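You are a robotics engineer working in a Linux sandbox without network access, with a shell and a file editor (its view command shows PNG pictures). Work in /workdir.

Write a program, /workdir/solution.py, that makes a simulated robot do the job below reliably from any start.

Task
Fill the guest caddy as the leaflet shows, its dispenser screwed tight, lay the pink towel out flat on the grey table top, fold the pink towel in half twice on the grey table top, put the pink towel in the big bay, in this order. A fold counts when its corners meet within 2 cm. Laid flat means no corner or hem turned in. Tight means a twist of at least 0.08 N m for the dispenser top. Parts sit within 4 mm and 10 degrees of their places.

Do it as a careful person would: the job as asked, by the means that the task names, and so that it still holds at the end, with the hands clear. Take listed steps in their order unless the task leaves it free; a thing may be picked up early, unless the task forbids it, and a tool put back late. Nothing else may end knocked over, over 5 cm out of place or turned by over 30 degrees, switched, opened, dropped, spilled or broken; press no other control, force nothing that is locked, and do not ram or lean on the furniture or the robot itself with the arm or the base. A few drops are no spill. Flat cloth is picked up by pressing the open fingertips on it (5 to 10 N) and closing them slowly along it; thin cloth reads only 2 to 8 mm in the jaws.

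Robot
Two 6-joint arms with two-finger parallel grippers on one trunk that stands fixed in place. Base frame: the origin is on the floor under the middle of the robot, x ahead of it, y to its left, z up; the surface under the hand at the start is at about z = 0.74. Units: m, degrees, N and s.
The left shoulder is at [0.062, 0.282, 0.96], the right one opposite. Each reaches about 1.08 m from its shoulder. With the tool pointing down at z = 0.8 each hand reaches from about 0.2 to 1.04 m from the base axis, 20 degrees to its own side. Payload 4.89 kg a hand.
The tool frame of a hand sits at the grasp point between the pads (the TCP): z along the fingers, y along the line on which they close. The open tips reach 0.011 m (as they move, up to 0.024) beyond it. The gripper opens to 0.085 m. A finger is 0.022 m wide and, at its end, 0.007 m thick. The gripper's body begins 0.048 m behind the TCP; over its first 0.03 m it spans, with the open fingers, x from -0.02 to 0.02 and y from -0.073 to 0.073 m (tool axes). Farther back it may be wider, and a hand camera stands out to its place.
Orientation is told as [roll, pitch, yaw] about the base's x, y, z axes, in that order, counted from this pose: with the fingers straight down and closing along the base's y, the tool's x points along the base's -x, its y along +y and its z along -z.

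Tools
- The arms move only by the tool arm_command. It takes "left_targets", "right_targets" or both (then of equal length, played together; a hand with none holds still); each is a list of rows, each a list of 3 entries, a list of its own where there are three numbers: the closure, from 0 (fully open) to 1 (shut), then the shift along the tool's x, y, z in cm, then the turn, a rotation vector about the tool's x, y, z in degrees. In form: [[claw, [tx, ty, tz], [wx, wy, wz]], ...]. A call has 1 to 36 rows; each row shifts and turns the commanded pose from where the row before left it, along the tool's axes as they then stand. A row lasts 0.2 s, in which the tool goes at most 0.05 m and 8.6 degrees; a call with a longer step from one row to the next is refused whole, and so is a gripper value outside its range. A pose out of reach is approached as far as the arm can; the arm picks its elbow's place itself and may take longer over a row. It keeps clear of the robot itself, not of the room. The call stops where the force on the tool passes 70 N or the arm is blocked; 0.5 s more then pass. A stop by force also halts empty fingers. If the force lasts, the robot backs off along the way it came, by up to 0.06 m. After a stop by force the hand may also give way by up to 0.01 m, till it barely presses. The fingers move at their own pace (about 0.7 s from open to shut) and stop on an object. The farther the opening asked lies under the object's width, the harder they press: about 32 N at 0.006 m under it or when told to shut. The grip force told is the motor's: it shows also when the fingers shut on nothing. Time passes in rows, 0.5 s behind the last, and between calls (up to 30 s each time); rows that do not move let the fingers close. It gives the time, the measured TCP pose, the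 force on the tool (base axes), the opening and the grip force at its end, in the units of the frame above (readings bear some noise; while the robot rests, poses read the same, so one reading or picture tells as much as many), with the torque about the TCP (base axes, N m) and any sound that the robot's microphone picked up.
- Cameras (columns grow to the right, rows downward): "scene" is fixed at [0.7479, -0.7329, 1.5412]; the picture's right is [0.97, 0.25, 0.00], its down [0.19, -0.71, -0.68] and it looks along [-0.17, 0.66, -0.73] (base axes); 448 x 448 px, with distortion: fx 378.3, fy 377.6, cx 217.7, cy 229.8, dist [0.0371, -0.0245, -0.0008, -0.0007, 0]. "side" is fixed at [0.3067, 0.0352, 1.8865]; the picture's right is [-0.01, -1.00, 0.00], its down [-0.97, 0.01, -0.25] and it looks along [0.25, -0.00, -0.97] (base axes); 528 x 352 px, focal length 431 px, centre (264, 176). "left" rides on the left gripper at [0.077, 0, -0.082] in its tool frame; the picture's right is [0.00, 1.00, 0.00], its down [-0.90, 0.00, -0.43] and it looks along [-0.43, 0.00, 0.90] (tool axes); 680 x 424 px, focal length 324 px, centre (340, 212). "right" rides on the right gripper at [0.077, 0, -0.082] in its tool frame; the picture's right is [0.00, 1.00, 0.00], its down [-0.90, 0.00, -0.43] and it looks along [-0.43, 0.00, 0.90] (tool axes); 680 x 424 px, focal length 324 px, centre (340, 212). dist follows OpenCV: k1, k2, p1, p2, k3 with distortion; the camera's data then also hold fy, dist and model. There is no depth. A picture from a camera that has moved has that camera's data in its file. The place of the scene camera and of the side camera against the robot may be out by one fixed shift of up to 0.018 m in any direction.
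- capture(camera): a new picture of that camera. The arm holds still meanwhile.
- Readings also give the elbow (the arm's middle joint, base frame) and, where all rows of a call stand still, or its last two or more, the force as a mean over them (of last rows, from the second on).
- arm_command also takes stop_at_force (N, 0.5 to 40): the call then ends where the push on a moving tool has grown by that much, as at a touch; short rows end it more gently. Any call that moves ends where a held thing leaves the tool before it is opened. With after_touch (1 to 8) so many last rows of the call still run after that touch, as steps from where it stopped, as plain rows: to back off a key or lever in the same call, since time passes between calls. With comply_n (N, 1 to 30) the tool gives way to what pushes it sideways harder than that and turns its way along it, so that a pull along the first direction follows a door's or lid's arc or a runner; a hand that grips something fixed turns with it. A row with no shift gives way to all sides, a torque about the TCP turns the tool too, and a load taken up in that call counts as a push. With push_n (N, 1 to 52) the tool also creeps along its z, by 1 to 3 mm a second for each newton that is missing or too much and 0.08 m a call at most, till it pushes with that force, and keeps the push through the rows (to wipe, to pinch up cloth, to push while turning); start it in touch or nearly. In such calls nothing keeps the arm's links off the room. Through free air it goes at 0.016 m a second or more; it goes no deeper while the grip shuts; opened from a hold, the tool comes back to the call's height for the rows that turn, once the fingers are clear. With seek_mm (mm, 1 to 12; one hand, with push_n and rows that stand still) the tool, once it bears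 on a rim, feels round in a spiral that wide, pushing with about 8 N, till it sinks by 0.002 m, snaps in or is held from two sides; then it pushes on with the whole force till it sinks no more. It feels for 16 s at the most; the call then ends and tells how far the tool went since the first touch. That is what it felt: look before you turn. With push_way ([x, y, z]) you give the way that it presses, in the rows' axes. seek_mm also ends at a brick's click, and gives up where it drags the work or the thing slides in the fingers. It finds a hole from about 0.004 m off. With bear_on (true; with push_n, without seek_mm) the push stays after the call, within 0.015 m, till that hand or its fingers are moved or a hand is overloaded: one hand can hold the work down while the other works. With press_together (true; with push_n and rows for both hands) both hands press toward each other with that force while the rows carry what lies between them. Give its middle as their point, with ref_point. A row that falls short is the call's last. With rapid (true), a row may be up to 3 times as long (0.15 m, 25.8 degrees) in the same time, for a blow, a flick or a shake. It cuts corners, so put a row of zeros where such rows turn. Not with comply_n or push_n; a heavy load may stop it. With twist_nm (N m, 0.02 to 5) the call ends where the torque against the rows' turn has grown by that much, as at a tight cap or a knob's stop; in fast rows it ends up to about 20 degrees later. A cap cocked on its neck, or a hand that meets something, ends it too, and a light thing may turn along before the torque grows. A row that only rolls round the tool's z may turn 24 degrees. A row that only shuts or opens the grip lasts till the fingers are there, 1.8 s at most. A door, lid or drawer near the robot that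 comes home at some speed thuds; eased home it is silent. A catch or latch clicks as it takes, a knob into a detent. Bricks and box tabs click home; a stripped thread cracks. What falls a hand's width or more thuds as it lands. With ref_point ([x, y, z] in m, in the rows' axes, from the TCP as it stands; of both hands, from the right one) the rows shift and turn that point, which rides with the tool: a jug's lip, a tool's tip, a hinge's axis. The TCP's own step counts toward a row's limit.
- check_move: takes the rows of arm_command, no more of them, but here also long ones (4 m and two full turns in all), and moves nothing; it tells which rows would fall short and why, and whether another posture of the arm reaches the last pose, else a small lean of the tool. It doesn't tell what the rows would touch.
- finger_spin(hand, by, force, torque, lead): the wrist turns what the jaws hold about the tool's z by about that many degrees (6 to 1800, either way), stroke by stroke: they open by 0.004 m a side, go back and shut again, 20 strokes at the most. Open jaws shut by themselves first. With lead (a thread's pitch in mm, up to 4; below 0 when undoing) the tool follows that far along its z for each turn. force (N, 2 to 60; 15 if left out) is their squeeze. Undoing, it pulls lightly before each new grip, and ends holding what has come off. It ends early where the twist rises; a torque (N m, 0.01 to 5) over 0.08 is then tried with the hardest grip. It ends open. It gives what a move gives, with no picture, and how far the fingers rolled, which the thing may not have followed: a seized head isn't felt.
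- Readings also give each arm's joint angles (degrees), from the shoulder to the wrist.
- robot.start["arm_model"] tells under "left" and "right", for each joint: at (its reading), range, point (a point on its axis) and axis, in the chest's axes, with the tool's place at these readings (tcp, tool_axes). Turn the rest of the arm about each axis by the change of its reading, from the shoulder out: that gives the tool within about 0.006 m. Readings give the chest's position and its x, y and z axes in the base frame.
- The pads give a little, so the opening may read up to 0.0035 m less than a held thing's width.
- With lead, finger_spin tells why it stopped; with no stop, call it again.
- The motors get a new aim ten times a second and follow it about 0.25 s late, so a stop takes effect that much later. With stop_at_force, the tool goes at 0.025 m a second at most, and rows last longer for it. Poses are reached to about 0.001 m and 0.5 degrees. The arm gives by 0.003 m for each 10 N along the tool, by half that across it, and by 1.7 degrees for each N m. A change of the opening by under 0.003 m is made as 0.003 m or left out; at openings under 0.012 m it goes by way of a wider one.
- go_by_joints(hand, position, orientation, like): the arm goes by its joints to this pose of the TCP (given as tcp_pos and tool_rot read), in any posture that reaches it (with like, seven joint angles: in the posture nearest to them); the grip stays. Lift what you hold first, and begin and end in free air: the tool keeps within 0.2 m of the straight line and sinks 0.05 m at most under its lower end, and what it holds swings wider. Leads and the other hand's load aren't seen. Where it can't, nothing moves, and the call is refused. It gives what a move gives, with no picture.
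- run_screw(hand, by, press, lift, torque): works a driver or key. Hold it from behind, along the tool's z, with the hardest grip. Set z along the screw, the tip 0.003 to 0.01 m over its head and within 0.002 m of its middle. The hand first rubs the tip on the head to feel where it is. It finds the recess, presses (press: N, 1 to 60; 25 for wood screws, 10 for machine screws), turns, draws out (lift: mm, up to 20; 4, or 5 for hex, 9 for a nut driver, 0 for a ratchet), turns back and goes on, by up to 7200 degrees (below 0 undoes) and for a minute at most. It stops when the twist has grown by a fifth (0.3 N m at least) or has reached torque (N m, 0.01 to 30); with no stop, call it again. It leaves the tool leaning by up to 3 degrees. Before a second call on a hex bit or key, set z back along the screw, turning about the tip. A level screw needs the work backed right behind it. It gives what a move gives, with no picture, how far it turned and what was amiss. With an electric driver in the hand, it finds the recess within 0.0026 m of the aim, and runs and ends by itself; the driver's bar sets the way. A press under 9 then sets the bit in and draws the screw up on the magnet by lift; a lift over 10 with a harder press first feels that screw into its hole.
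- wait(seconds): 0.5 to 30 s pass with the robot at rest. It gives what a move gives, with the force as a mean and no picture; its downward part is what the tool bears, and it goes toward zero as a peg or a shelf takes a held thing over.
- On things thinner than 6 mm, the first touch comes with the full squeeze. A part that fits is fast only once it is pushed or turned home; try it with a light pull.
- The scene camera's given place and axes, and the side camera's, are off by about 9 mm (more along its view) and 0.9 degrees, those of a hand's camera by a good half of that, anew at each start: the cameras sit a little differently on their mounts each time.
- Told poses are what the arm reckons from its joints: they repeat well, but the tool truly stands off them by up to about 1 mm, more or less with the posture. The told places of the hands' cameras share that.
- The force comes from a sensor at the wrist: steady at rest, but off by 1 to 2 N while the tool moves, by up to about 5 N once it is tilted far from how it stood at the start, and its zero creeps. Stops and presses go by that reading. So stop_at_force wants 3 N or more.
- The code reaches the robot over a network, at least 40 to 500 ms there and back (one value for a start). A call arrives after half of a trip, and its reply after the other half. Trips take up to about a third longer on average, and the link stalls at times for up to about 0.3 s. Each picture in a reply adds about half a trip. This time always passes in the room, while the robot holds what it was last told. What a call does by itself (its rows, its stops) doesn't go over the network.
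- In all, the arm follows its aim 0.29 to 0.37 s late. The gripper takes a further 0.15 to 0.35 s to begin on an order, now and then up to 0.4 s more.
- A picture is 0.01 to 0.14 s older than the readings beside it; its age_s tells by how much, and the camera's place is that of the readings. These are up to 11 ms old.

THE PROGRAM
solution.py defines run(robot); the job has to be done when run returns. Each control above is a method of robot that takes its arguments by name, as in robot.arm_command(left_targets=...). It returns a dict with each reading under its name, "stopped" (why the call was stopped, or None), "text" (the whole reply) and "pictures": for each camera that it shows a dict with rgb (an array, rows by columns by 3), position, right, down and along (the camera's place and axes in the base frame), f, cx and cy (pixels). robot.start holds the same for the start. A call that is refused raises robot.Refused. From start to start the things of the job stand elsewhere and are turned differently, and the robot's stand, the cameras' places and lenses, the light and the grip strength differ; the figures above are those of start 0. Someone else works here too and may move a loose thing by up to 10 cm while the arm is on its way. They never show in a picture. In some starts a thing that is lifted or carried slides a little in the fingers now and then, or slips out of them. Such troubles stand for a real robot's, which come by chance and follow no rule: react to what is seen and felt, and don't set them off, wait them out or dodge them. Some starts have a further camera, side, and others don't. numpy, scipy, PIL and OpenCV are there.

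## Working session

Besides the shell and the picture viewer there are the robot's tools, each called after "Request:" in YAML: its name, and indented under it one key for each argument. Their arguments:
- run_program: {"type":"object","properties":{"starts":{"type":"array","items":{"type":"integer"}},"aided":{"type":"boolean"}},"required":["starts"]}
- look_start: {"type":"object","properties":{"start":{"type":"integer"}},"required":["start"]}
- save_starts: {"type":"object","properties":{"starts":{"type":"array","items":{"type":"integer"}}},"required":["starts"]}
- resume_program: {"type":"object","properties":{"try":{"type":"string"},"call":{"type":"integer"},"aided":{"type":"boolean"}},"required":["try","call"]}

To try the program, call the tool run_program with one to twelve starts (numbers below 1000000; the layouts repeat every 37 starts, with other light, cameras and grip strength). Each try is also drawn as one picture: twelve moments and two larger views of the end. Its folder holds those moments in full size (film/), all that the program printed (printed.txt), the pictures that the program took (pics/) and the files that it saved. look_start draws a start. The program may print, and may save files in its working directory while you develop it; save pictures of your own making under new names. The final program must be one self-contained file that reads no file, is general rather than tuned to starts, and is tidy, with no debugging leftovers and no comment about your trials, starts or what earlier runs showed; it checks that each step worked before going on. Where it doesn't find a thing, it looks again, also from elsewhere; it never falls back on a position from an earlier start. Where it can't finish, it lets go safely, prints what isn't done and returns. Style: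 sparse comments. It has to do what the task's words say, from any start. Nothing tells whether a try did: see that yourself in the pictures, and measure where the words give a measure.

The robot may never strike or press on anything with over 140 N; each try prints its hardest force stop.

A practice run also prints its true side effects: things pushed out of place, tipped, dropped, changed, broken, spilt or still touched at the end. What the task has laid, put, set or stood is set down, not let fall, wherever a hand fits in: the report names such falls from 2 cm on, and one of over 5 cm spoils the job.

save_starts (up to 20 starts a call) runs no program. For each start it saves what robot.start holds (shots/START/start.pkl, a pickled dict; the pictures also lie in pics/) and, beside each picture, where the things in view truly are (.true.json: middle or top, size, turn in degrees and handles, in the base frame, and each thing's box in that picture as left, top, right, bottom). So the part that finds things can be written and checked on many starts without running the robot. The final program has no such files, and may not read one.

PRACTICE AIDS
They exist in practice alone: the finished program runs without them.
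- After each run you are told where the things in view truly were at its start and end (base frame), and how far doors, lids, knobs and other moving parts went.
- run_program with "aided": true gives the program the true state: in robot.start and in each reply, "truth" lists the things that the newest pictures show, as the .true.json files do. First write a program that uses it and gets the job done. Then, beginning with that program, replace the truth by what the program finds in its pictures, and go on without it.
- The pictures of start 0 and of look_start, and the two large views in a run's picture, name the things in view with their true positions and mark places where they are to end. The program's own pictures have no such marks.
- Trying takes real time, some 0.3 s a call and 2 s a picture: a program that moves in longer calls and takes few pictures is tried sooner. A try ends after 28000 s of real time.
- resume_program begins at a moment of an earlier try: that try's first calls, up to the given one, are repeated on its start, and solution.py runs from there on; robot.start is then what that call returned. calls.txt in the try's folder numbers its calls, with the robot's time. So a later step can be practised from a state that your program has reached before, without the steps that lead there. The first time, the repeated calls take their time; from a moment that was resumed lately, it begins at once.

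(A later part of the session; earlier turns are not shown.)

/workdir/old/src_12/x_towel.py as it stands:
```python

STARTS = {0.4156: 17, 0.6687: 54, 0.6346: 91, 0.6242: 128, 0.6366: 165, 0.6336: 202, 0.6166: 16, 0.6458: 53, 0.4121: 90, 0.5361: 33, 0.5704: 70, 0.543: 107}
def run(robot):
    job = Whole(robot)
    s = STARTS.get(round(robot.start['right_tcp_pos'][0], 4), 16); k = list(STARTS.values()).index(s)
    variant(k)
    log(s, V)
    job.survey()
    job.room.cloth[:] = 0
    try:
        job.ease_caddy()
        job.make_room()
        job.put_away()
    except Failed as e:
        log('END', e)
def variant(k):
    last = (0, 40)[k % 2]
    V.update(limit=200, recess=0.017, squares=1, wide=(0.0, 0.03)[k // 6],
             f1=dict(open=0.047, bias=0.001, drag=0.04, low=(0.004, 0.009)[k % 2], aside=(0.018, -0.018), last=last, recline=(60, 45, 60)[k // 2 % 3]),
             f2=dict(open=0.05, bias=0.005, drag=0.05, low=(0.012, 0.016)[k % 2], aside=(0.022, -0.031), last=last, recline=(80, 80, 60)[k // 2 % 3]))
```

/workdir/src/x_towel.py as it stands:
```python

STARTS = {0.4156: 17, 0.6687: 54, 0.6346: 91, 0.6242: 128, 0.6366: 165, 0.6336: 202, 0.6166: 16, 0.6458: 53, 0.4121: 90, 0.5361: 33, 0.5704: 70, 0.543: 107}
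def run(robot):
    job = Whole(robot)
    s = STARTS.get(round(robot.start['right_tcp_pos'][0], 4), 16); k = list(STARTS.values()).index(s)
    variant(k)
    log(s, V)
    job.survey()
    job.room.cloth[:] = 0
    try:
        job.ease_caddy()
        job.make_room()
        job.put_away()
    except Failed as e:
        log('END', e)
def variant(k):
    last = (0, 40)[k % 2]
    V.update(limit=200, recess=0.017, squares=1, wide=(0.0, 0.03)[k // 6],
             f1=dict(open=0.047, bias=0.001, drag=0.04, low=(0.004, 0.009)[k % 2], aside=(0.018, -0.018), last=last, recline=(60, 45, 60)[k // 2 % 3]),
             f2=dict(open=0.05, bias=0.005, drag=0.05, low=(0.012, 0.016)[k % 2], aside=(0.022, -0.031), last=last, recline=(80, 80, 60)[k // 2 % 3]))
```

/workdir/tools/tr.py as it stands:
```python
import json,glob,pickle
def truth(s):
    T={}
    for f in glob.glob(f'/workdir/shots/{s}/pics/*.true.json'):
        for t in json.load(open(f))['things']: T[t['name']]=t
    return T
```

```bash
cd /workdir; for s in 1 12 15 28 34; do echo "== $s"; grep -E "FAILED|plan|in hand|seek|put |confirm|search|survey" runs/008_start$s/log.txt | cut -c1-150; done; cat tools/mock.py | head -80
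```

```text
== 1
  12 survey [0.495,0.18,0.74] 0.095 0.872 [0.494,-0.45,0.74] 0.796 [0.7,-0.061,0.74] [[5.5, -0.9, 5.2], [-1.6, 2.8, -6.5]]
  12 search lid 0.802 err [-0.4  0.4 -0.1] tilt 1/0
  12 search soap 0.687 err [-1.7  2.7 -1. ] tilt 2/0
  12 search jar 0.811 err [-0.9  0.7  3. ] tilt 1/0
  12 search holder 0.740 err [-2.1 -0.1  1. ] tilt 1/0
  12 search bottle 0.680 err [2.  0.4 2.5] tilt 90/90
  12 search pump 0.613 err [-1.2  1.3  2.3] tilt 104/103
  20 plan bottle right 3.306 w 0.050 0.066 yaw 100 lean 48 goal tilt 0
  40 in hand bottle 0.240 [-0.077,-0.043,0.431] [0.0,-0.8,-0.0] err [-1.7 -0.9  1.8] tilt 1/3
  43 put bottle r off [-0.4 -0.1  3.6] yaw 0 F [0.1,-0.1,1.6] gap 52.4 stopped in row 5 (right hand): the force on the tool changed by as much as was 
  50 plan bottle left 0.030 w 0.050 0.066 yaw 3 lean 0 goal tilt 0
  63 in hand bottle 0.472 [0.514,-0.117,-0.106] [-0.1,0.1,-0.1] err [-0.8 -0.2  0.7] tilt 0/0
  67 put bottle l off [0.1 0.5 1. ] yaw 0 F [-0.1,-0.5,-1.5] gap 50.0 stopped in row 6 (left hand): the force on the tool changed by as much as was as
  72 confirm bottle [0.626,0.506,0.898] 0.264 0.347 {'name': 'square dispenser bottle', 'centre': [0.59, 0.277, 0.791], 'size': [0.05, 0.05, 0.091], '
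  75 plan pump right 3.750 w 0.032 0.048 yaw -19 lean 0 goal tilt 103
  88 in hand pump 0.688 [-0.908,0.925,-0.33] [0.2,-1.8,1.0] err [-2.2  0.7  2.4] tilt 101/101
  92 put pump r off [0.1 0.7 0.8] yaw 91 F [0.0,0.3,1.1] gap 31.6 stopped in row 5 (right hand): the force on the tool changed by as much as was asked
 100 plan pump left 5.010 w 0.032 0.048 yaw 91 lean 48 goal tilt 0
 117 in hand pump 0.508 [0.608,-0.213,-0.088] [0.2,-0.4,-0.3] err [-1.2  0.  -1.1] tilt 1/2
 123 put pump l off [-1.2  1.1  6.4] yaw 0 F [0.1,-0.2,0.5] gap 32.0 stopped in row 19 (left hand): the force on the tool changed by as much as was as
 128 seek l off [21.6  0.6  2.2] yaw 0 F [-1.6,-0.3,5.1] gap 31.6 stopped in row 1 (left hand): it sank and bears again, or is held from two sides; th
 206 confirm pump [21.6,0.6,2.2] 0.237 -150.000 {'name': 'dispenser top', 'centre': [0.581, 0.275, 0.818], 'size': [0.032, 0.048, 0.105], 'yaw': -74.0
 209 plan jar right 0.041 w 0.054 0.070 yaw 0 lean 0 goal tilt 0
 223 in hand jar 0.514 [-0.55,0.208,-0.833] [0.0,-0.6,0.0] err [1.  0.6 2.4] tilt 1/0
 226 put jar r off [-0.5  0.5  1.8] yaw 0 F [0.2,0.8,0.5] gap 53.6 stopped in row 5 (right hand): the force on the tool changed by as much as was aske
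 234 plan jar left 0.024 w 0.054 0.070 yaw 0 lean 0 goal tilt 0
 246 in hand jar 0.534 [-0.34,-0.103,0.313] [-0.0,-0.3,-0.0] err [0.4 0.2 0.5] tilt 0/1
 250 put jar l off [ 0.2 -0.3  0.3] yaw 0 F [-1.0,-0.3,0.3] gap 53.6 stopped in row 6 (left hand): the force on the tool changed by as much as was ask
 255 confirm jar [-0.061,-0.607,1.115] 0.019 0.094 {'name': 'round guest jar', 'centre': [0.509, 0.276, 0.776], 'size': [0.054, 0.054, 0.06], 'yaw': -
 258 plan lid right 0.035 w 0.015 0.031 yaw 0 lean 0 goal tilt 0
 270 in hand lid 0.316 [-0.803,0.124,0.092] [0.0,0.1,-0.0] err [0.3 0.6 0.2] tilt 0/2
 274 put lid r off [ 0.8  0.2 -0.1] yaw -1 F [0.3,0.5,0.8] gap 15.6 stopped in row 5 (right hand): the force on the tool changed by as much as was ask
 282 plan lid left 0.015 w 0.015 0.031 yaw 0 lean 0 goal tilt 0
 293 in hand lid 0.621 [0.191,-0.17,0.143] [-0.0,2.0,0.0] err [-0.6  0.   0.1] tilt 2/0
 297 put lid l off [ 0.6 -0.5  0.3] yaw -0 F [-0.1,-0.8,0.8] gap 15.6 stopped in row 6 (left hand): the force on the tool changed by as much as was as
 302 confirm lid [0.272,-0.754,0.356] 0.116 -0.051 {'name': 'wooden jar lid', 'centre': [0.509, 0.276, 0.813], 'size': [0.054, 0.054, 0.029], 'yaw': 9
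 305 plan holder right 0.740 w 0.056 0.072 yaw 52 lean 2 goal tilt 0
 321 in hand holder 0.414 [-0.166,0.09,0.402] [-0.0,1.0,0.2] err [1.  0.1 2.8] tilt 1/3
 324 put holder r off [ 0.5 -0.2  4.9] yaw 1 F [-0.2,0.3,-0.2] gap 56.4 stopped in row 5 (right hand): the force on the tool changed by as much as was
 331 plan holder left 0.548 w 0.056 0.072 yaw 1 lean 0 goal tilt 0
 344 in hand holder 0.549 [-0.962,-0.198,-0.327] [0.1,1.2,0.3] err [0.4 0.5 0.8] tilt 1/1
 347 put holder l off [-0.3  0.2  1.6] yaw 1 F [0.3,-0.7,0.9] gap 56.0 stopped in row 6 (left hand): the force on the tool changed by as much as was a
 352 confirm holder [-1.145,0.539,0.626] 0.496 0.593 {'name': 'oblong soap holder', 'centre': [0.418, 0.277, 0.757], 'size': [0.056, 0.084, 0.022], 'y
 355 plan soap right 0.127 w 0.043 0.059 yaw -15 lean 1 goal tilt 0
 368 in hand soap 0.447 [0.085,0.035,-0.105] [0.0,-0.1,-0.1] err [0.  0.2 1.4] tilt 0/1
 371 put soap r off [-0.  -0.3  1. ] yaw -0 F [0.1,0.5,1.1] gap 43.2 stopped in row 5 (right hand): the force on the tool changed by as much as was as
 379 plan soap left 1.259 w 0.043 0.059 yaw 0 lean 0 goal tilt 0
 391 in hand soap 0.779 [0.474,-0.16,-1.018] [0.0,-0.9,-0.0] err [-1.   0.1  0. ] tilt 1/1
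 395 put soap l off [0.1 0.3 1.6] yaw 1 F [-0.1,-0.6,0.8] gap 42.8 stopped in row 9 (left hand): the force on the tool changed by as much as was asked
 400 confirm soap [0.369,0.101,1.96] 0.225 -179.399 {'name': 'yellow guest soap', 'centre': [0.418, 0.278, 0.765], 'size': [0.043, 0.071, 0.03], 'yaw'
== 12
  12 survey [0.395,0.23,0.74] -0.202 0.829 [0.399,-0.403,0.74] 0.750 [0.656,-0.078,0.74] [[-0.3, 2.9, -0.2], [3.1, 0.7, -8.7]]
  12 search lid 0.756 err [-0.4 -0.9 -0.7] tilt 1/0
  12 search soap 0.772 err [ 0.  -0.5 -0.5] tilt 13/14
  12 search jar 0.682 err [-0.4 -0.9  2.1] tilt 1/0
  12 search holder 0.692 err [-0.5 -0.4 -0.2] tilt 7/6
  12 search bottle 0.512 err [1.1 0.  2. ] tilt 0/0
  12 search pump 0.531 err [ 3.6 -3.  -7.7] tilt 106/122
  21 plan bottle right 0.131 w 0.050 0.066 yaw -11 lean 1 goal tilt 0
  35 in hand bottle 0.273 [-1.034,0.003,-0.033] [-0.0,-1.1,-0.0] err [ 3.3 -0.1 -0.2] tilt 1/1
  38 put bottle r off [-0.3  0.3 -0.5] yaw -0 F [-0.4,0.2,-1.1] gap 49.9 stopped in row 5 (right hand): the force on the tool changed by as much as wa
  46 plan bottle left 0.037 w 0.050 0.066 yaw 0 lean 0 goal tilt 0
  59 in hand bottle 0.312 [0.174,0.032,0.185] [0.0,-1.1,-0.0] err [1.2 0.2 0.9] tilt 1/0
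  63 put bottle l off [ 0.  -0.3  0.9] yaw -0 F [0.5,0.6,0.7] gap 49.9 stopped in row 6 (left hand): the force on the tool changed by as much as was a
  68 confirm bottle [-0.006,1.81,0.822] 0.619 89.595 {'name': 'square dispenser bottle', 'centre': [0.489, 0.328, 0.791], 'size': [0.05, 0.05, 0.091],
  71 FAILED pump no way to take it
  76 FAILED pump no way to take it
  80 FAILED pump no way to take it
  85 plan pump right 6.951 w 0.032 0.041 yaw -64 lean 12 goal tilt 103
 100 in hand pump 0.259 [-0.281,0.3,-0.094] [0.0,0.4,-0.2] err [ 0.8 -4.2 -4.6] tilt 102/118
 103 put pump r off [ 0.2 -0.4  5.4] yaw -90 F [0.4,0.7,1.1] gap 31.7 stopped in row 4 (right hand): the force on the tool changed by as much as was a
 110 plan pump left 5.008 w 0.032 0.048 yaw 90 lean 48 goal tilt 0
 126 in hand pump 0.193 [-0.398,0.03,-0.132] [-0.0,0.3,0.0] err [-8.3 -8.2  0.3] tilt 1/4
 130 put pump l off [-0.1  0.  54.4] yaw 45 F [0.2,2.1,1.1] gap 31.7 stopped in row 7 (left hand): the force on the tool changed by as much as was ask
 139 seek l off [35.8 35.8 41.1] yaw 44 F [-0.4,1.8,4.5] gap 31.4 
 223 confirm pump [35.4,35.9,40.9] 1.465 -164.800 {'name': 'dispenser top', 'centre': [0.528, 0.345, 0.759], 'size': [0.032, 0.048, 0.105], 'yaw': 99.
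 225 plan jar right 0.065 w 0.054 0.070 yaw 1 lean 0 goal tilt 0
 240 in hand jar 0.434 [-1.362,0.164,0.127] [-0.0,-0.3,-0.0] err [ 2.8 -0.2  2.2] tilt 1/0
 243 put jar r off [-0.1  0.6  1.9] yaw -1 F [-0.6,-0.4,0.7] gap 52.8 stopped in row 5 (right hand): the force on the tool changed by as much as was a
 250 plan jar left 0.019 w 0.054 0.070 yaw -16 lean 0 goal tilt 0
 263 in hand jar 0.284 [0.143,0.012,0.585] [-0.1,-0.0,0.0] err [ 0.6 -1.   1.1] tilt 0/1
 266 put jar l off [ 0.7 -0.2  1.3] yaw -15 F [-0.1,-0.4,0.1] gap 54.1 stopped in row 6 (left hand): the force on the tool changed by as much as was a
 272 confirm jar [-0.238,0.958,2.226] 0.457 -0.649 {'name': 'round guest jar', 'centre': [0.41, 0.328, 0.776], 'size': [0.054, 0.054, 0.06], 'yaw': 90
 274 plan lid right 0.054 w 0.015 0.031 yaw 0 lean 0 goal tilt 0
 287 in hand lid 0.297 [-1.268,0.068,-0.28] [0.0,0.1,-0.0] err [ 3.4 -0.2  0.6] tilt 0/2
 291 put lid r off [ 0.4  0.1 -0. ] yaw -1 F [0.0,-0.3,0.2] gap 15.7 stopped in row 5 (right hand): the force on the tool changed by as much as was as
 299 plan lid left 0.013 w 0.015 0.031 yaw -16 lean 0 goal tilt 0
 310 in hand lid 0.338 [-0.237,0.101,-0.048] [0.0,0.8,-0.0] err [0.9 0.1 1.1] tilt 1/2
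 314 put lid l off [ 1.3 -0.1  1.4] yaw -15 F [-0.4,-1.0,0.2] gap 15.7 stopped in row 6 (left hand): the force on the tool changed by as much as was a
 319 confirm lid [0.734,1.72,1.359] 0.599 -0.074 {'name': 'wooden jar lid', 'centre': [0.411, 0.329, 0.813], 'size': [0.054, 0.054, 0.029], 'yaw': -55
 322 plan holder right 0.723 w 0.056 0.072 yaw -58 lean 12 goal tilt 0
 337 in hand holder 0.285 [1.353,-0.162,0.153] [0.0,0.5,0.0] err [-0.4 -0.2  2.3] tilt 0/1
 340 put holder r off [ 0.3 -0.3  3.3] yaw -0 F [0.2,0.7,0.2] gap 56.0 stopped in row 5 (right hand): the force on the tool changed by as much as was 
 348 plan holder left 1.029 w 0.056 0.072 yaw 0 lean 0 goal tilt 0
 360 in hand holder 0.404 [-1.401,0.107,1.619] [-0.0,-1.5,0.1] err [ 2.6 -0.1 -0.9] tilt 2/1
 364 put holder l off [ 0.1 -0.1  0.9] yaw -0 F [0.5,-0.9,-0.5] gap 56.0 stopped in row 6 (left hand): the force on the tool changed by as much as was
 369 confirm holder [-1.155,0.709,1.328] 0.739 179.874 {'name': 'oblong soap holder', 'centre': [0.317, 0.328, 0.757], 'size': [0.056, 0.084, 0.022], 
 372 plan soap right 1.014 w 0.043 0.059 yaw -26 lean 14 goal tilt 0
 387 in hand soap 0.350 [-1.247,-0.01,-0.497] [0.0,-0.6,-0.0] err [2.5 0.1 1.3] tilt 0/2
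 390 put soap r off [0.4 0.2 2.8] yaw -0 F [-0.5,0.6,1.4] gap 43.5 stopped in row 5 (right hand): the force on the tool changed by as much as was aske
 398 plan soap left 2.071 w 0.043 0.059 yaw 0 lean 0 goal tilt 0
 410 in hand soap 0.429 [-0.304,0.037,-0.232] [0.0,-0.6,-0.1] err [2.  0.3 1.4] tilt 0/1
 414 put soap l off [-0.5 -0.6  2.6] yaw 0 F [0.7,-0.2,0.5] gap 42.9 stopped in row 9 (left hand): the force on the tool changed by as much as was ask
 420 confirm soap [0.0,1.1,3.2] 0.235 -179.882 {'name': 'yellow guest soap', 'centre': [0.316, 0.329, 0.765], 'size': [0.043, 0.071, 0.03], 'yaw': 90.
== 15
  11 survey [0.595,0.23,0.74] -0.046 0.861 [0.602,-0.39,0.74] 0.787 [0.792,0.001,0.74] [[-0.7, 2.7, 3.5], [2.9, 5.7, -0.4]]
  11 search lid 0.787 err [-0.4 -0.2 -0.1] tilt 1/0
  11 search soap 0.856 err [-1.8  0.2  1.2] tilt 4/0
  11 search jar 0.807 err [-1.  -0.9  1.8] tilt 1/0
  11 search holder 0.725 err [-1.2 -0.7 -1.3] tilt 7/9
  11 search bottle 0.662 err [-0.7 -1.1  2.7] tilt 90/90
  11 search pump 0.728 err [-0.2 -0.6  1.8] tilt 102/103
  19 plan bottle right 3.957 w 0.050 0.066 yaw 52 lean 5 goal tilt 90
  33 in hand bottle 0.410 [-0.976,-0.07,-0.681] [-0.0,-0.3,-0.0] err [ 0.5 -1.2 -0.3] tilt 89/91
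  37 put bottle r off [0.1 0.2 1.5] yaw 90 F [-0.2,-0.3,-1.2] gap 50.7 stopped in row 5 (right hand): the force on the tool changed by as much as was 
  44 plan bottle left 2.526 w 0.050 0.066 yaw -90 lean 38 goal tilt 0
  55 FAILED bottle the grip missed
  63 plan bottle left 5.798 w 0.050 0.066 yaw -91 lean 38 goal tilt 0
  74 FAILED bottle the grip missed
  82 plan bottle left 8.947 w 0.050 0.066 yaw -90 lean 38 goal tilt 0
  99 in hand bottle 0.353 [-0.617,0.151,0.165] [0.1,0.0,0.1] err [-0.1 -0.1 -1.4] tilt 1/0
 102 put bottle l off [ 0.1 -0.  -0.6] yaw 0 F [0.4,0.3,-0.2] gap 50.1 stopped in row 5 (left hand): the force on the tool changed by as much as was a
 107 plan bottle left 0.733 w 0.050 0.066 yaw -91 lean 0 goal tilt 0
 123 in hand bottle 0.302 [0.233,0.098,0.096] [0.1,0.1,-0.0] err [-0.6 -1.  -0.1] tilt 0/0
 126 put bottle l off [ 0.2 -0.1 -0.1] yaw -0 F [0.4,0.3,-1.4] gap 50.1 stopped in row 6 (left hand): the force on the tool changed by as much as was 
 131 confirm bottle [1.013,1.731,0.037] 0.498 -90.040 {'name': 'square dispenser bottle', 'centre': [0.69, 0.328, 0.791], 'size': [0.05, 0.05, 0.091],
 135 plan pump right 3.912 w 0.032 0.048 yaw 28 lean 4 goal tilt 103
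 148 in hand pump 0.696 [-0.461,-0.474,0.787] [-0.1,0.8,-0.4] err [ 0.7 -1.4 -1.3] tilt 104/107
 151 put pump r off [-0.1 -0.5  1. ] yaw 89 F [-0.7,-0.8,1.3] gap 31.5 stopped in row 5 (right hand): the force on the tool changed by as much as was 
 159 plan pump left 4.049 w 0.032 0.048 yaw 91 lean 48 goal tilt 0
 176 in hand pump 0.250 [0.517,0.119,0.76] [0.0,0.2,-0.0] err [-2.1 -0.3 -1.6] tilt 0/2
 182 put pump l off [ 1.2 -0.4  5.9] yaw 0 F [0.0,1.9,-0.5] gap 31.5 stopped in row 20 (left hand): the force on the tool changed by as much as was as
 186 seek l off [14.7 -0.4  5.2] yaw 1 F [-2.1,1.8,5.3] gap 31.5 stopped in row 1 (left hand): it sank and bears again, or is held from two sides; the
 261 confirm pump [14.7,-0.6,5.2] 0.832 -150.200 {'name': 'dispenser top', 'centre': [0.682, 0.325, 0.818], 'size': [0.032, 0.048, 0.105], 'yaw': -65.
 264 plan jar right 0.040 w 0.054 0.070 yaw 1 lean 0 goal tilt 0
 278 in hand jar 0.569 [-1.018,-0.268,-0.441] [0.0,-0.8,-0.0] err [ 0.4 -0.5  0.4] tilt 1/0
 281 put jar r off [-0.7 -0.1  0.9] yaw -0 F [0.0,-0.5,0.4] gap 53.1 stopped in row 5 (right hand): the force on the tool changed by as much as was as
 288 plan jar left 0.019 w 0.054 0.070 yaw 0 lean 0 goal tilt 0
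 300 in hand jar 0.402 [-0.23,0.187,0.164] [0.0,0.1,-0.0] err [-0.1 -0.1 -0.6] tilt 0/1
 304 put jar l off [0.9 0.3 0.5] yaw -0 F [0.0,0.1,0.7] gap 53.1 stopped in row 6 (left hand): the force on the tool changed by as much as was asked; 
 309 confirm jar [0.388,1.754,1.576] 0.801 -0.708 {'name': 'round guest jar', 'centre': [0.61, 0.329, 0.776], 'size': [0.054, 0.054, 0.06], 'yaw': 88.
 311 plan lid right 0.047 w 0.015 0.031 yaw 0 lean 0 goal tilt 0
 324 in hand lid 0.373 [-0.079,-0.15,-0.392] [-0.0,-0.4,-0.0] err [ 0.2 -0.6 -0.6] tilt 0/2
 327 put lid r off [ 0.3 -0.7 -0.4] yaw -1 F [0.4,-0.7,2.8] gap 15.6 
 334 plan lid left 0.023 w 0.015 0.031 yaw 0 lean 0 goal tilt 0
 346 in hand lid 0.359 [0.825,0.085,-0.402] [0.0,0.3,-0.0] err [-1.6  0.1  1.3] tilt 0/1
 349 put lid l off [ 0.2 -1.1  2.1] yaw -0 F [-0.6,0.1,0.5] gap 15.6 stopped in row 6 (left hand): the force on the tool changed by as much as was ask
 354 confirm lid [1.332,-0.293,2.109] 1.607 -0.272 {'name': 'wooden jar lid', 'centre': [0.611, 0.328, 0.813], 'size': [0.054, 0.054, 0.029], 'yaw': 1
 357 plan holder right 0.556 w 0.056 0.072 yaw -57 lean 3 goal tilt 0
 360 FAILED holder it is no longer there
 372 search holder 0.768 err [-1.7  0.3  2.1] tilt 0/0
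 372 plan holder right 0.358 w 0.056 0.072 yaw -66 lean 0 goal tilt 0
 387 in hand holder 0.494 [-0.97,-0.271,0.341] [-0.1,1.4,0.3] err [ 1.3 -0.1  0.8] tilt 2/1
 390 put holder r off [-0.1 -0.1  3.1] yaw 0 F [-0.8,-0.9,1.9] gap 56.1 stopped in row 5 (right hand): the force on the tool changed by as much as was
< truncated lines 156-175 >
... tilt 0
  33 in hand bottle 0.257 [-0.757,0.033,0.031] [0.0,-0.1,0.0] err [1.4 0.3 1.2] tilt 0/1
  36 put bottle r off [0.3 0.3 1.5] yaw -0 F [0.5,0.7,0.6] gap 50.0 stopped in row 5 (right hand): the force on the tool changed by as much as was ask
  44 plan bottle left 0.019 w 0.050 0.066 yaw 0 lean 0 goal tilt 0
  56 in hand bottle 0.429 [-0.05,0.26,0.708] [0.0,0.3,0.0] err [ 0.5 -0.1  1.5] tilt 0/0
  59 put bottle l off [0.1 0.  0.8] yaw 0 F [-0.6,0.0,0.6] gap 50.0 stopped in row 6 (left hand): the force on the tool changed by as much as was aske
  64 confirm bottle [1.548,1.615,1.101] 0.343 90.061 {'name': 'square dispenser bottle', 'centre': [0.49, 0.278, 0.791], 'size': [0.05, 0.05, 0.091], 
  66 plan pump right 4.354 w 0.032 0.048 yaw 19 lean 4 goal tilt 103
  79 in hand pump 0.339 [-0.415,0.106,-0.071] [0.0,-0.5,-0.1] err [ 0.3 -2.   0.9] tilt 103/105
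  82 put pump r off [0.5 0.1 2.5] yaw -90 F [0.0,0.7,1.5] gap 31.7 stopped in row 5 (right hand): the force on the tool changed by as much as was aske
  89 plan pump left 5.326 w 0.032 0.048 yaw 91 lean 48 goal tilt 0
 106 in hand pump 0.496 [-0.195,0.148,0.485] [-0.1,-1.0,0.1] err [-1.6  0.1 -0.1] tilt 1/1
 111 put pump l off [ 0.2 -0.4  7.2] yaw 0 F [1.6,-0.1,-1.7] gap 32.0 stopped in row 19 (left hand): the force on the tool changed by as much as was a
 120 seek l off [46.2 -0.4  3.1] yaw 1 F [0.2,-0.4,4.7] gap 31.7 
 195 confirm pump [46.3,-0.5,3.2] 0.718 -149.900 {'name': 'dispenser top', 'centre': [0.582, 0.284, 0.765], 'size': [0.032, 0.048, 0.105], 'yaw': -30.
 197 plan jar right 0.271 w 0.054 0.070 yaw 14 lean 3 goal tilt 0
 211 in hand jar 0.230 [-0.491,0.093,0.093] [0.0,-0.3,0.0] err [1.3 0.6 1.1] tilt 0/1
 214 put jar r off [0.2 0.3 1.4] yaw 15 F [0.6,0.6,1.3] gap 54.0 stopped in row 5 (right hand): the force on the tool changed by as much as was asked;
 222 plan jar left 0.032 w 0.054 0.070 yaw -1 lean 0 goal tilt 0
 234 in hand jar 0.513 [-0.404,0.088,0.392] [0.1,0.5,-0.0] err [0.8 0.1 1.8] tilt 0/1
 237 put jar l off [-0.1  0.3  1.3] yaw -0 F [0.0,0.1,1.0] gap 53.3 stopped in row 6 (left hand): the force on the tool changed by as much as was aske
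 242 confirm jar [-0.323,0.095,2.151] 0.775 -0.567 {'name': 'round guest jar', 'centre': [0.409, 0.277, 0.776], 'size': [0.054, 0.054, 0.06], 'yaw': 9
 244 plan lid right 0.041 w 0.015 0.031 yaw 0 lean 0 goal tilt 0
 256 in hand lid 0.223 [-1.16,0.027,-0.162] [0.0,-0.5,-0.0] err [ 1.9  0.1 -0.3] tilt 1/2
 260 put lid r off [ 0.3 -0.5 -0.7] yaw -0 F [0.1,0.5,0.9] gap 15.7 stopped in row 5 (right hand): the force on the tool changed by as much as was ask
 267 plan lid left 0.025 w 0.015 0.031 yaw -15 lean 0 goal tilt 0
 278 in hand lid 0.490 [-0.451,0.116,0.14] [0.0,1.1,-0.0] err [1.1 0.  0.6] tilt 1/1
 281 put lid l off [ 0.3 -0.2  1.4] yaw -15 F [0.1,0.3,0.8] gap 15.7 stopped in row 6 (left hand): the force on the tool changed by as much as was ask
 286 confirm lid [-0.149,0.0,1.449] 0.165 -0.094 {'name': 'wooden jar lid', 'centre': [0.41, 0.277, 0.813], 'size': [0.054, 0.054, 0.029], 'yaw': 16.0
 289 plan holder right 1.276 w 0.056 0.072 yaw -55 lean 12 goal tilt 0
 303 in hand holder 0.401 [-0.818,-0.091,1.1] [-0.0,1.6,0.0] err [ 1.3  0.6 -0.6] tilt 2/4
 306 put holder r off [-0.7 -0.3  1.2] yaw 0 F [-0.2,0.5,1.0] gap 56.0 stopped in row 5 (right hand): the force on the tool changed by as much as was 
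 313 plan holder left 0.561 w 0.056 0.072 yaw 0 lean 1 goal tilt 0
 324 in hand holder 0.544 [-0.608,0.016,0.595] [0.1,0.3,-0.2] err [ 1.  -0.4  0.1] tilt 0/1
 327 put holder l off [0.4 0.6 1.1] yaw -0 F [-0.6,0.0,0.7] gap 56.0 stopped in row 6 (left hand): the force on the tool changed by as much as was ask
 332 confirm holder [-0.06,0.633,1.319] 0.368 179.760 {'name': 'oblong soap holder', 'centre': [0.319, 0.278, 0.757], 'size': [0.056, 0.084, 0.022], '
 335 plan soap right 0.566 w 0.043 0.059 yaw -23 lean 1 goal tilt 0
 347 in hand soap 0.239 [-0.43,0.028,0.022] [0.0,0.2,-0.0] err [1.2 1.2 1. ] tilt 1/9
 350 put soap r off [ 0.1 -0.7  0.9] yaw 0 F [0.3,1.0,-0.2] gap 43.9 stopped in row 5 (right hand): the force on the tool changed by as much as was as
 358 plan soap left 1.822 w 0.043 0.059 yaw 0 lean 0 goal tilt 0
 369 in hand soap 0.766 [1.054,0.309,-0.541] [0.1,-1.9,0.2] err [0.4 0.6 2.7] tilt 2/1
 372 put soap l off [ 0.1 -0.2  3.5] yaw 0 F [-0.3,0.1,0.0] gap 43.2 stopped in row 8 (left hand): the force on the tool changed by as much as was ask
 377 confirm soap [0.4,0.0,4.2] 0.394 179.880 {'name': 'yellow guest soap', 'centre': [0.319, 0.278, 0.765], 'size': [0.043, 0.071, 0.03], 'yaw': 90.0
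== 34
  10 survey [0.394,0.18,0.74] 0.255 0.800 [0.412,-0.438,0.74] 0.818 [0.674,-0.09,0.74] [[0.6, -2.5, -1.8], [-0.4, 3.7, -2.0]]
  10 search lid 0.766 err [ 0.5  1.4 -1.3] tilt 2/0
  10 search soap 0.728 err [1.2 0.5 1.7] tilt 4/7
  10 search jar 0.718 err [-0.3  1.   2.1] tilt 2/0
  10 search holder 0.760 err [-0.5  0.8 -0.5] tilt 6/7
  10 search bottle 0.693 err [-0.8  0.6  1.1] tilt 11/12
  10 search pump 0.636 err [1.3 1.2 3.2] tilt 104/103
  19 plan bottle right 0.532 w 0.050 0.066 yaw -66 lean 0 goal tilt 0
  34 in hand bottle 0.312 [-0.901,-0.019,-0.495] [-0.1,0.5,0.0] err [-0.6 -0.2  1.3] tilt 0/2
  37 put bottle r off [ 0.1 -0.   1.5] yaw 1 F [0.1,-0.2,-0.1] gap 50.0 stopped in row 5 (right hand): the force on the tool changed by as much as was
  44 plan bottle left 0.014 w 0.050 0.066 yaw 1 lean 0 goal tilt 0
  56 in hand bottle 0.393 [0.226,-0.173,0.18] [-0.2,0.6,-0.1] err [-1.5  0.5  0.5] tilt 1/0
  59 put bottle l off [-0.2 -0.6  0.8] yaw 0 F [0.7,-0.4,-0.1] gap 50.0 stopped in row 6 (left hand): the force on the tool changed by as much as was 
  64 confirm bottle [1.114,0.094,1.169] 0.370 90.152 {'name': 'square dispenser bottle', 'centre': [0.49, 0.276, 0.791], 'size': [0.05, 0.05, 0.091], 
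  67 plan pump right 4.032 w 0.032 0.048 yaw 52 lean 6 goal tilt 103
  81 in hand pump 0.203 [0.129,0.082,-0.01] [0.0,-0.0,0.1] err [-0.7  1.8  2.4] tilt 103/99
  84 put pump r off [-0.  -0.5  0.1] yaw 91 F [0.3,0.0,1.0] gap 31.5 stopped in row 5 (right hand): the force on the tool changed by as much as was as
  92 plan pump left 5.472 w 0.032 0.048 yaw 89 lean 48 goal tilt 0
 108 in hand pump 0.515 [0.477,-0.529,-0.219] [0.4,-2.1,-0.5] err [-1.9 -1.  -0.2] tilt 2/1
 113 put pump l off [ 0.  -0.8  6.8] yaw 44 F [0.7,-0.3,-0.7] gap 31.9 stopped in row 19 (left hand): the force on the tool changed by as much as was 
 123 seek l off [10.   8.9  3.6] yaw 45 F [-1.8,-2.3,5.4] gap 31.9 stopped in row 1 (left hand): it sank and bears again, or is held from two sides; t
 201 confirm pump [9.8,9.1,3.6] 0.405 -164.500 {'name': 'dispenser top', 'centre': [0.481, 0.275, 0.818], 'size': [0.032, 0.048, 0.105], 'yaw': -85.0,
 203 plan jar right 0.054 w 0.054 0.070 yaw -1 lean 0 goal tilt 0
 217 in hand jar 0.265 [-0.33,0.071,-0.285] [0.0,-0.8,-0.0] err [0.8 0.7 1.4] tilt 1/0
 220 put jar r off [0.2 0.1 1.5] yaw 0 F [-0.5,-0.5,0.9] gap 53.1 stopped in row 5 (right hand): the force on the tool changed by as much as was asked
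 228 plan jar left 0.038 w 0.054 0.070 yaw 0 lean 0 goal tilt 0
 239 in hand jar 0.574 [-0.145,-0.258,-0.282] [-0.0,0.3,-0.0] err [-1.2 -0.1  2. ] tilt 0/1
 242 put jar l off [0.4 0.1 1.9] yaw 0 F [0.2,0.3,-0.2] gap 53.1 stopped in row 6 (left hand): the force on the tool changed by as much as was asked; 
 247 confirm jar [-0.038,-0.444,2.607] 0.962 -0.342 {'name': 'round guest jar', 'centre': [0.41, 0.276, 0.776], 'size': [0.054, 0.054, 0.06], 'yaw': 9
 250 plan lid right 0.064 w 0.015 0.031 yaw 0 lean 1 goal tilt 0
 262 in hand lid 0.259 [0.224,-0.002,0.031] [-0.0,-0.7,0.0] err [ 1.4  0.2 -1.1] tilt 1/2
 265 put lid r off [-0.5 -0.  -0.7] yaw 0 F [-0.6,-1.3,3.0] gap 15.5 
 272 plan lid left 0.050 w 0.015 0.031 yaw 0 lean 1 goal tilt 0
 283 in hand lid 0.456 [0.451,-0.228,-0.509] [-0.0,0.8,-0.0] err [-1.6  0.3  2.1] tilt 1/1
 286 put lid l off [-0.3  0.7  2.6] yaw 0 F [-0.7,-0.9,-0.4] gap 15.5 stopped in row 6 (left hand): the force on the tool changed by as much as was as
 290 confirm lid [0.5,-0.8,3.1] 1.855 0.003 {'name': 'wooden jar lid', 'centre': [0.411, 0.275, 0.813], 'size': [0.054, 0.054, 0.029], 'yaw': 70.0, 't
 293 plan holder right 0.991 w 0.056 0.072 yaw 62 lean 2 goal tilt 0
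 307 in hand holder 0.472 [-0.185,-0.144,0.085] [-0.0,-0.0,0.1] err [ 2.1 -0.1 -0.6] tilt 0/1
 310 put holder r off [ 0.3  0.2 -0.2] yaw 0 F [-0.5,-0.8,0.5] gap 56.1 stopped in row 5 (right hand): the force on the tool changed by as much as was
 317 plan holder left 0.567 w 0.056 0.072 yaw 1 lean 1 goal tilt 0
 328 in hand holder 0.512 [-0.822,-0.316,0.328] [0.0,-0.1,0.2] err [-0.6 -0.1  0.2] tilt 0/1
 331 put holder l off [ 0.  -0.3  0.7] yaw 0 F [-0.4,0.0,0.2] gap 56.1 stopped in row 6 (left hand): the force on the tool changed by as much as was a
 336 confirm holder [-0.603,0.143,1.048] 0.320 0.318 {'name': 'oblong soap holder', 'centre': [0.319, 0.276, 0.757], 'size': [0.056, 0.084, 0.022], 'y
 338 plan soap right 0.567 w 0.043 0.059 yaw -58 lean 2 goal tilt 0
 352 in hand soap 0.265 [0.599,0.014,0.425] [-0.0,0.7,0.0] err [-1.7  0.3  3.7] tilt 1/1
 355 put soap r off [ 0.4 -0.2  3.3] yaw 0 F [-0.7,-0.9,0.5] gap 43.7 stopped in row 5 (right hand): the force on the tool changed by as much as was a
 362 plan soap left 1.555 w 0.043 0.059 yaw 0 lean 0 goal tilt 0
 373 in hand soap 0.700 [0.823,-0.262,-0.725] [-0.1,-2.2,-0.1] err [-1.3 -0.2  2.4] tilt 2/2
 377 put soap l off [ 0.5 -0.3  3.5] yaw 0 F [0.0,-0.1,-0.3] gap 43.3 stopped in row 8 (left hand): the force on the tool changed by as much as was as
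 381 confirm soap [1.6,1.8,3.8] 0.284 -179.074 {'name': 'yellow guest soap', 'centre': [0.32, 0.276, 0.765], 'size': [0.043, 0.071, 0.03], 'yaw': -90.
exec(open('/workdir/tools/dev.py').read()); exec(open('/workdir/src/x_towel.py').read())
from tr import truth
class Mock:
    class Refused(Exception): pass
    def __init__(self,s):
        self.start=pickle.load(open(f'shots/{s}/start.pkl','rb')); self.H={k:Hand(k,self.start) for k in('left','right')}; self.t=0; self.polys=[]; self.n=0
    def reply(self):
        r=dict(self.start); r.update(stopped=None,time_s=self.t,text='')
        for k,h in self.H.items():
            e=Rotation.from_matrix(h.R@DOWN).as_euler('xyz',degrees=True)
            r[k+'_tcp_pos']=h.p.tolist(); r[k+'_tool_rot']=e.tolist(); r[k+'_finger_gap']=max(0.008,0.0852*(1-h.claw))
        return r
    def arm_command(self,left_targets=None,right_targets=None,**o):
        self.n+=1; n=len(left_targets or right_targets); assert 1<=n<=36; self.t+=0.2*n+0.9; bad=set()
        for i in range(n):
            if 'after_touch' in o and i<n-1 and norm(self.H['left'].p-self.H['right'].p)>self.lengths[0]: continue
            for k,rows in(('left',left_targets),('right',right_targets)):
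                if not rows: continue
                c,t,w=rows[i]; h=self.H[k]; assert norm(t)<=(15 if 'rapid' in o else 5) and norm(w)<=8.6 and 0<=c<=1
                h.p=h.p+h.R@vec(*t)/100; h.R=h.R@rot(w); h.claw=c
                if not h.reaches(h.pose): bad.add((k,'reach',tuple(h.p.round(2).tolist()),round(yaw_of(h.R))))
                if h.pose(0,0,tip_reach(0.0852*(1-c)))[2]<TABLE+0.002: bad.add((k,'table'))
                cl=h.pose(gripper_cloud(max(0.008,0.0852*(1-c))))
                for nm,(sh,po) in zip(('walls','board','post','easel')+tuple(room.parts),room.solids()):
                    d=sh.distance(po.inverse()(cl))
                    if self.n>8 and d<0.003 and not(nm=='board' and d>-0.01): bad.add((k,nm,round(float(d),3)))
            for z in(0,-0.12,-0.24):
                d=norm(self.H['left'].pose(0,0,z)-self.H['right'].pose(0,0,z))
                if d<0.14: bad.add(('close',round(d,2)))
        if 'after_touch' in o: self.lengths.pop(0)
        if bad: print('  call',self.n,sorted(bad,key=str)[:3],len(bad))
        return self.reply()
    def poly(self):
        import traceback
        names=[f.name for f in traceback.extract_stack()]
        for n in names[::-1]:
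            if n in self.polys:
                p=self.polys[n]; return p.pop(0) if len(p)>1 else p[0]
    def capture(self,camera):
        if camera=='scene': return {}
        h=self.H[camera]; im=np.full((424,680,3),150,np.uint8); cam=h.pose@CAMERA
        q=(np.array([at(p,CLOTH) for p in self.poly()])-cam.p)@cam.R; uv=q[:,:2]/q[:,2:]*323.7+[339.5,211.5]
        cv2.fillPoly(im,[(uv*8).astype(np.int32)],(235,150,130),cv2.LINE_AA,3)
        return {'pictures':{camera:dict(rgb=im,f=323.7,cx=340,cy=212)}}
def keep(*a): pass
def keep_start(*a): pass
import io,contextlib,traceback
def log(*a):
    if a[0]=='pair': print('   ',*[_f(x) for x in a])
for s,f in eval(sys.argv[1]):
    r=Mock(s); J=Whole(r); T=truth(s); room=J.room; k=f
    variant(k)
    room.caddy=Pose(at(T['guest caddy']['centre'],.74)); t=T['guest set board']; room.board=Pose(at(t['centre'],.74),rz(wrap(t['yaw']+90,180)))
    t=T['caddy leaflet']; room.leaflet=Pose(at(t['centre'],.74),rz(t['yaw']+90))@Pose([-.0965,0,0])
    for h in(J.left,J.right): h.mount['known']=True
    J.ease_caddy(); J.make_room(); room.parts.update({n:room.goal(n) for n in WELL_X}); room.parts.update({n:room.goal(n)@Pose([0,0,0],rz(180)) for n in SEATS}); print('start',s,J.centre.round(3),round(J.near,3),round(J.far,3),np.round(J.free_band(),3)); c=J.centre; st=min(J.far-0.035,c[0]+0.15); P=lambda *a:[c[:2]+p for p in a]
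    flat=P((0.135,0.206),(-0.135,0.206),(-0.135,-0.206),(0.135,-0.206)); g=c[0]+0.135-min(J.far-0.05,c[0]+0.115); strip=P((0.135-g,0.206),(-g,0.2),(-g,-0.2),(0.135-g,-0.206))
    r.polys=dict(spread=[P((0.1,0.1),(0.1,-0.02),(-0.05,-0.1),(-0.1,0),(0,0.1)),P((0.135,0.206),(-0.05,0.2),(-0.135,0.1),(-0.135,-0.206),(0.135,-0.206)) if f%2 else P((-0.135,0.206),(0.05,0.2),(0.135,0.1),(0.135,-0.206),(-0.135,-0.206)),flat],
      trail=[P((0,-0.06),(0.08,0.02),(0.05,0.4),(-0.05,0.4),(-0.08,0.02))],
      take_flap=[[(st-0.07,c[1]-0.08),(st-0.25,c[1]-0.23),(st-0.25,c[1]+0.23),(st-0.07,c[1]+0.08),(st-0.13,c[1])]],
      halve=[[p+(0,0.03) for p in P((0.135,0.105),(-0.135,0.105),(-0.135,-0.105),(0.135,-0.105))],[p+(min(J.far-0.025,max(c[0]+0.11,0.57))-0.11-c[0],0.03) for p in P((0.073,0.108),(-0.073,0.108),(-0.073,-0.108),(0.073,-0.108))]],stow=[P((0.135,0.5),(0,0.5),(0,0.3),(0.135,0.3))])
    fx=min(J.far-0.03,max(c[0]+0.15,0.66))-0.11-c[0]
    r.polys['behold']=[[p+(0,0.04) for p in P((0.141,0.108),(-0.141,0.108),(-0.141,-0.108),(0.141,-0.108))],[p+(fx,0.04) for p in P((0.076,0.108),(-0.076,0.108),(-0.076,-0.108),(0.076,-0.108))]]
    r.polys['recess']=r.polys['behold'][1:]; r.polys['is_stowed']=[room.caddy(frame(0.11,0.075,y=BAY_Y))]
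    Outline.right_flap_on_top=lambda s: f%3==0
    r.lengths=[0.46,0.35,0.35,0.35,0.35]
    if len(sys.argv)>2: r.polys['spread']=[flat]
    try: J.put_away()
    except Failed as e: print('  FAILED',e,[f.name for f in traceback.extract_tb(e.__traceback__)])
    print('  time',r.t,'calls',r.n,len(r.polys))
```

```bash
cd /workdir; cat tools/t_pump.py tools/data.py; grep -E "refit|caddy" runs/008_start12/log.txt | cut -c1-110 | head -50; ls runs/008_start12; grep -h "caddy" runs/008_start*/log.txt | awk '{print $5}' | sort -n | head -20 | tr '\n' ' '
```

```text
exec(open('/workdir/tools/dev.py').read())
np.set_printoptions(suppress=True,precision=1,linewidth=170)
def make(d):
    sp=[p @ rot([0, 90, 0]).T + [0, 0, d[7]] for p in rod(d[8], 0.005, d[9], n=10)]
    return Shape('metal',[rod(d[0],d[1],d[2],n=20),rod(d[3],d[2]-0.001,d[5]+0.001,n=10),rod(d[4],d[5],d[6],n=16),sp,rod(d[10],d[11],d[1]+0.001,n=10)],spacing=0.002)
d=[0.016,-0.003,0.014,0.004,0.009,0.026,0.039,0.034,0.003,0.032,0.0026,-0.064]
SHAPES['pump']=make(d); cases=[]
for s in S7:
    V,T=cal7(s,['sur','obl','dispenser top']); c=vec(*T['dispenser top']['centre'])
    vs=best_views(V,c,4); G=sorted(guesses('pump',c[:2],vs[:3],0.033),key=lambda g:-g[0])
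    cases.append((fit(SHAPES['pump'],G[0][1],vs,(8,6,4,3,2),(0.01,0.01,0.006,10,10,10)),vs)); print(s,[round(g[0],2) for g in G])
for it in range(4):
    d=fitdims(make,d,cases,(3,2)); sh=make(d)
    cases=[(fit(sh,po,vs,(4,3,2),(0.01,0.01,0.006,10,10,10)),vs) for po,vs in cases]
    print(d*1000)
for s,(po,vs) in zip(S7,cases):
    t=vs[0].raw['truth']['dispenser top']; c=po((sh.points.min(0)+sh.points.max(0))/2)
    print(s,round(support(sh,po,vs),2),(c-t['centre'])*1000,t['tilt'],round(math.degrees(math.acos(po.R[2,2])),1),'spout elev',round(math.degrees(math.asin(po.R[2,0]))),'low',round((po(sh.points)[:,2].min()-0.74)*1000,1))
montage([draw(vs[0],[(sh,po)],3,po(0,0,-0.01),75) for po,vs in cases[:9]],3,'v/a.png')
print(T['caddy leaflet'],T['blue t-shirt'] if 'blue t-shirt' in T else list(T))
import pickle, cv2, numpy as np, glob
def load(run):
    out=[]
    with open(f'/workdir/runs/{run}/views.pkl','rb') as f:
        while True:
            try: p=pickle.load(f)
            except EOFError: break
            p['rgb']=cv2.imdecode(p.pop('png'),1); out.append(p)
    return out
def bgr(p): return np.ascontiguousarray(p['rgb'][...,::-1])
def alltruth(V):
    T={}
    for v in V: T.update(v['truth'])
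    return T
S7=[0,1,2,4,12,13,15,17,25,27,28,34]
  21 refit bottle 1 0.532 err [1.6 0.1 2. ] tilt 1/0
  23 refit bottle 2 0.377 err [ 2.1  0.6 -0. ] tilt 1/0
  46 refit bottle 1 0.759 err [1.2 1.  0.7] tilt 0/0
  48 refit bottle 2 0.597 err [1.1 1.4 1.3] tilt 0/0
  59 caddy [1.41,1.793] -0.094 0.713 err [ 1.3  1.8 -0.3] tilt 0/0
  68 caddy [-0.502,-0.762] -0.147 0.678 err [ 0.8  1.  -0.3] tilt 0/0
  68 refit bottle 1 0.723 err [1.6 1.8 1.3] tilt 1/0
  71 refit pump 1 0.459 err [ 5.9 -2.8 -6.8] tilt 107/122
  76 refit pump 1 0.445 err [ 5.6 -3.  -6.4] tilt 107/122
  80 refit pump 1 0.486 err [ 4.9 -2.2 -5.6] tilt 108/122
  85 refit pump 1 0.495 err [ 5.  -2.4 -4.9] tilt 108/122
  90 refit pump 2 0.322 err [ 5.1 -2.8 -4.3] tilt 108/122
 110 refit pump 1 0.644 err [-0.6  1.4  6.7] tilt 102/103
 115 refit pump 2 0.481 err [-2.1  2.9 11. ] tilt 106/103
 126 caddy [0.0,0.0] -0.147 0.000 err [ 0.8  1.  -0.3] tilt 0/0
 126 refit bottle 1 0.409 err [-0.7  1.9  1.3] tilt 1/0
 146 refit pump 1 0.112 err [-10.6  25.6 104.1] tilt 1/103
 176 refit pump 1 0.148 err [-12.4  17.5 104.4] tilt 2/103
 199 refit pump 1 0.116 err [  3.2  22.  104.2] tilt 1/103
 223 caddy [-0.783,-1.448] -0.232 0.661 err [-0.  -0.4 -0.3] tilt 0/0
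 223 refit pump 1 0.161 err [-13.5  17.6 104.1] tilt 2/103
 225 refit jar 1 0.698 err [1.  0.1 0.3] tilt 1/0
 228 refit jar 2 0.576 err [1.2 1.  1.9] tilt 0/0
 250 refit jar 1 0.832 err [1.1 1.6 2.4] tilt 1/0
 253 refit jar 2 0.632 err [1.4 1.6 1.7] tilt 1/0
 263 caddy [0.153,1.142] -0.512 0.523 err [ 0.1  0.7 -0.3] tilt 0/0
 272 caddy [0.427,0.649] -0.741 0.628 err [ 0.5  1.4 -0.3] tilt 0/0
 272 refit jar 1 0.801 err [0.6 1.1 2.2] tilt 0/0
 274 refit lid 1 0.578 err [ 1.8  0.1 -1.1] tilt 2/0
 278 refit lid 2 0.409 err [2.  0.1 0.3] tilt 3/0
 299 refit lid 1 0.663 err [1.4 1.5 1.2] tilt 0/0
 302 refit lid 2 0.492 err [1.5 1.7 1.9] tilt 1/0
 310 caddy [0.084,-0.651] -0.670 0.639 err [ 0.6  0.7 -0.3] tilt 0/0
 310 refit jar 1 0.572 err [1.  1.  2.2] tilt 0/0
 319 caddy [-0.311,-0.004] -0.228 0.650 err [ 0.3  0.7 -0.3] tilt 0/0
 319 refit lid 1 0.649 err [0.9 1.4 1.5] tilt 1/0
 322 refit holder 1 0.769 err [ 2.   0.8 -0.4] tilt 6/6
 326 refit holder 2 0.548 err [ 1.7 -0.1  2. ] tilt 5/6
 348 refit holder 1 0.792 err [1.  1.1 1.4] tilt 1/0
 351 refit holder 2 0.600 err [1.5 1.4 0.3] tilt 1/0
 360 caddy [1.182,0.933] -0.348 0.554 err [ 1.5  1.7 -0.3] tilt 0/0
 369 caddy [-0.712,0.301] -0.227 0.633 err [ 0.8  2.  -0.3] tilt 0/0
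 369 refit holder 1 0.816 err [1.3 1.7 1.3] tilt 1/0
 372 refit soap 1 0.795 err [1.9 0.4 0.2] tilt 15/14
 375 refit soap 2 0.557 err [1.9 0.2 0.9] tilt 16/14
 398 refit soap 1 0.797 err [1.4 1.7 1.7] tilt 0/0
 401 refit soap 2 0.760 err [1.3 2.2 0.9] tilt 1/0
 410 caddy [0.118,-0.121] -0.473 0.601 err [ 0.9  1.8 -0.3] tilt 0/0
 410 refit holder 1 0.299 err [2.  1.7 1.3] tilt 1/0
 420 caddy [0.159,0.089] -0.164 0.628 err [ 1.1  1.9 -0.3] tilt 0/0
calls.txt
film
film.png
log.txt
pics
printed.txt
solution.py
views.pkl
0.000 0.000 0.000 0.000 0.000 0.000 0.509 0.512 0.523 0.527 0.554 0.573 0.588 0.598 0.601 0.607 0.628 0.628 0.633 0.639 
```

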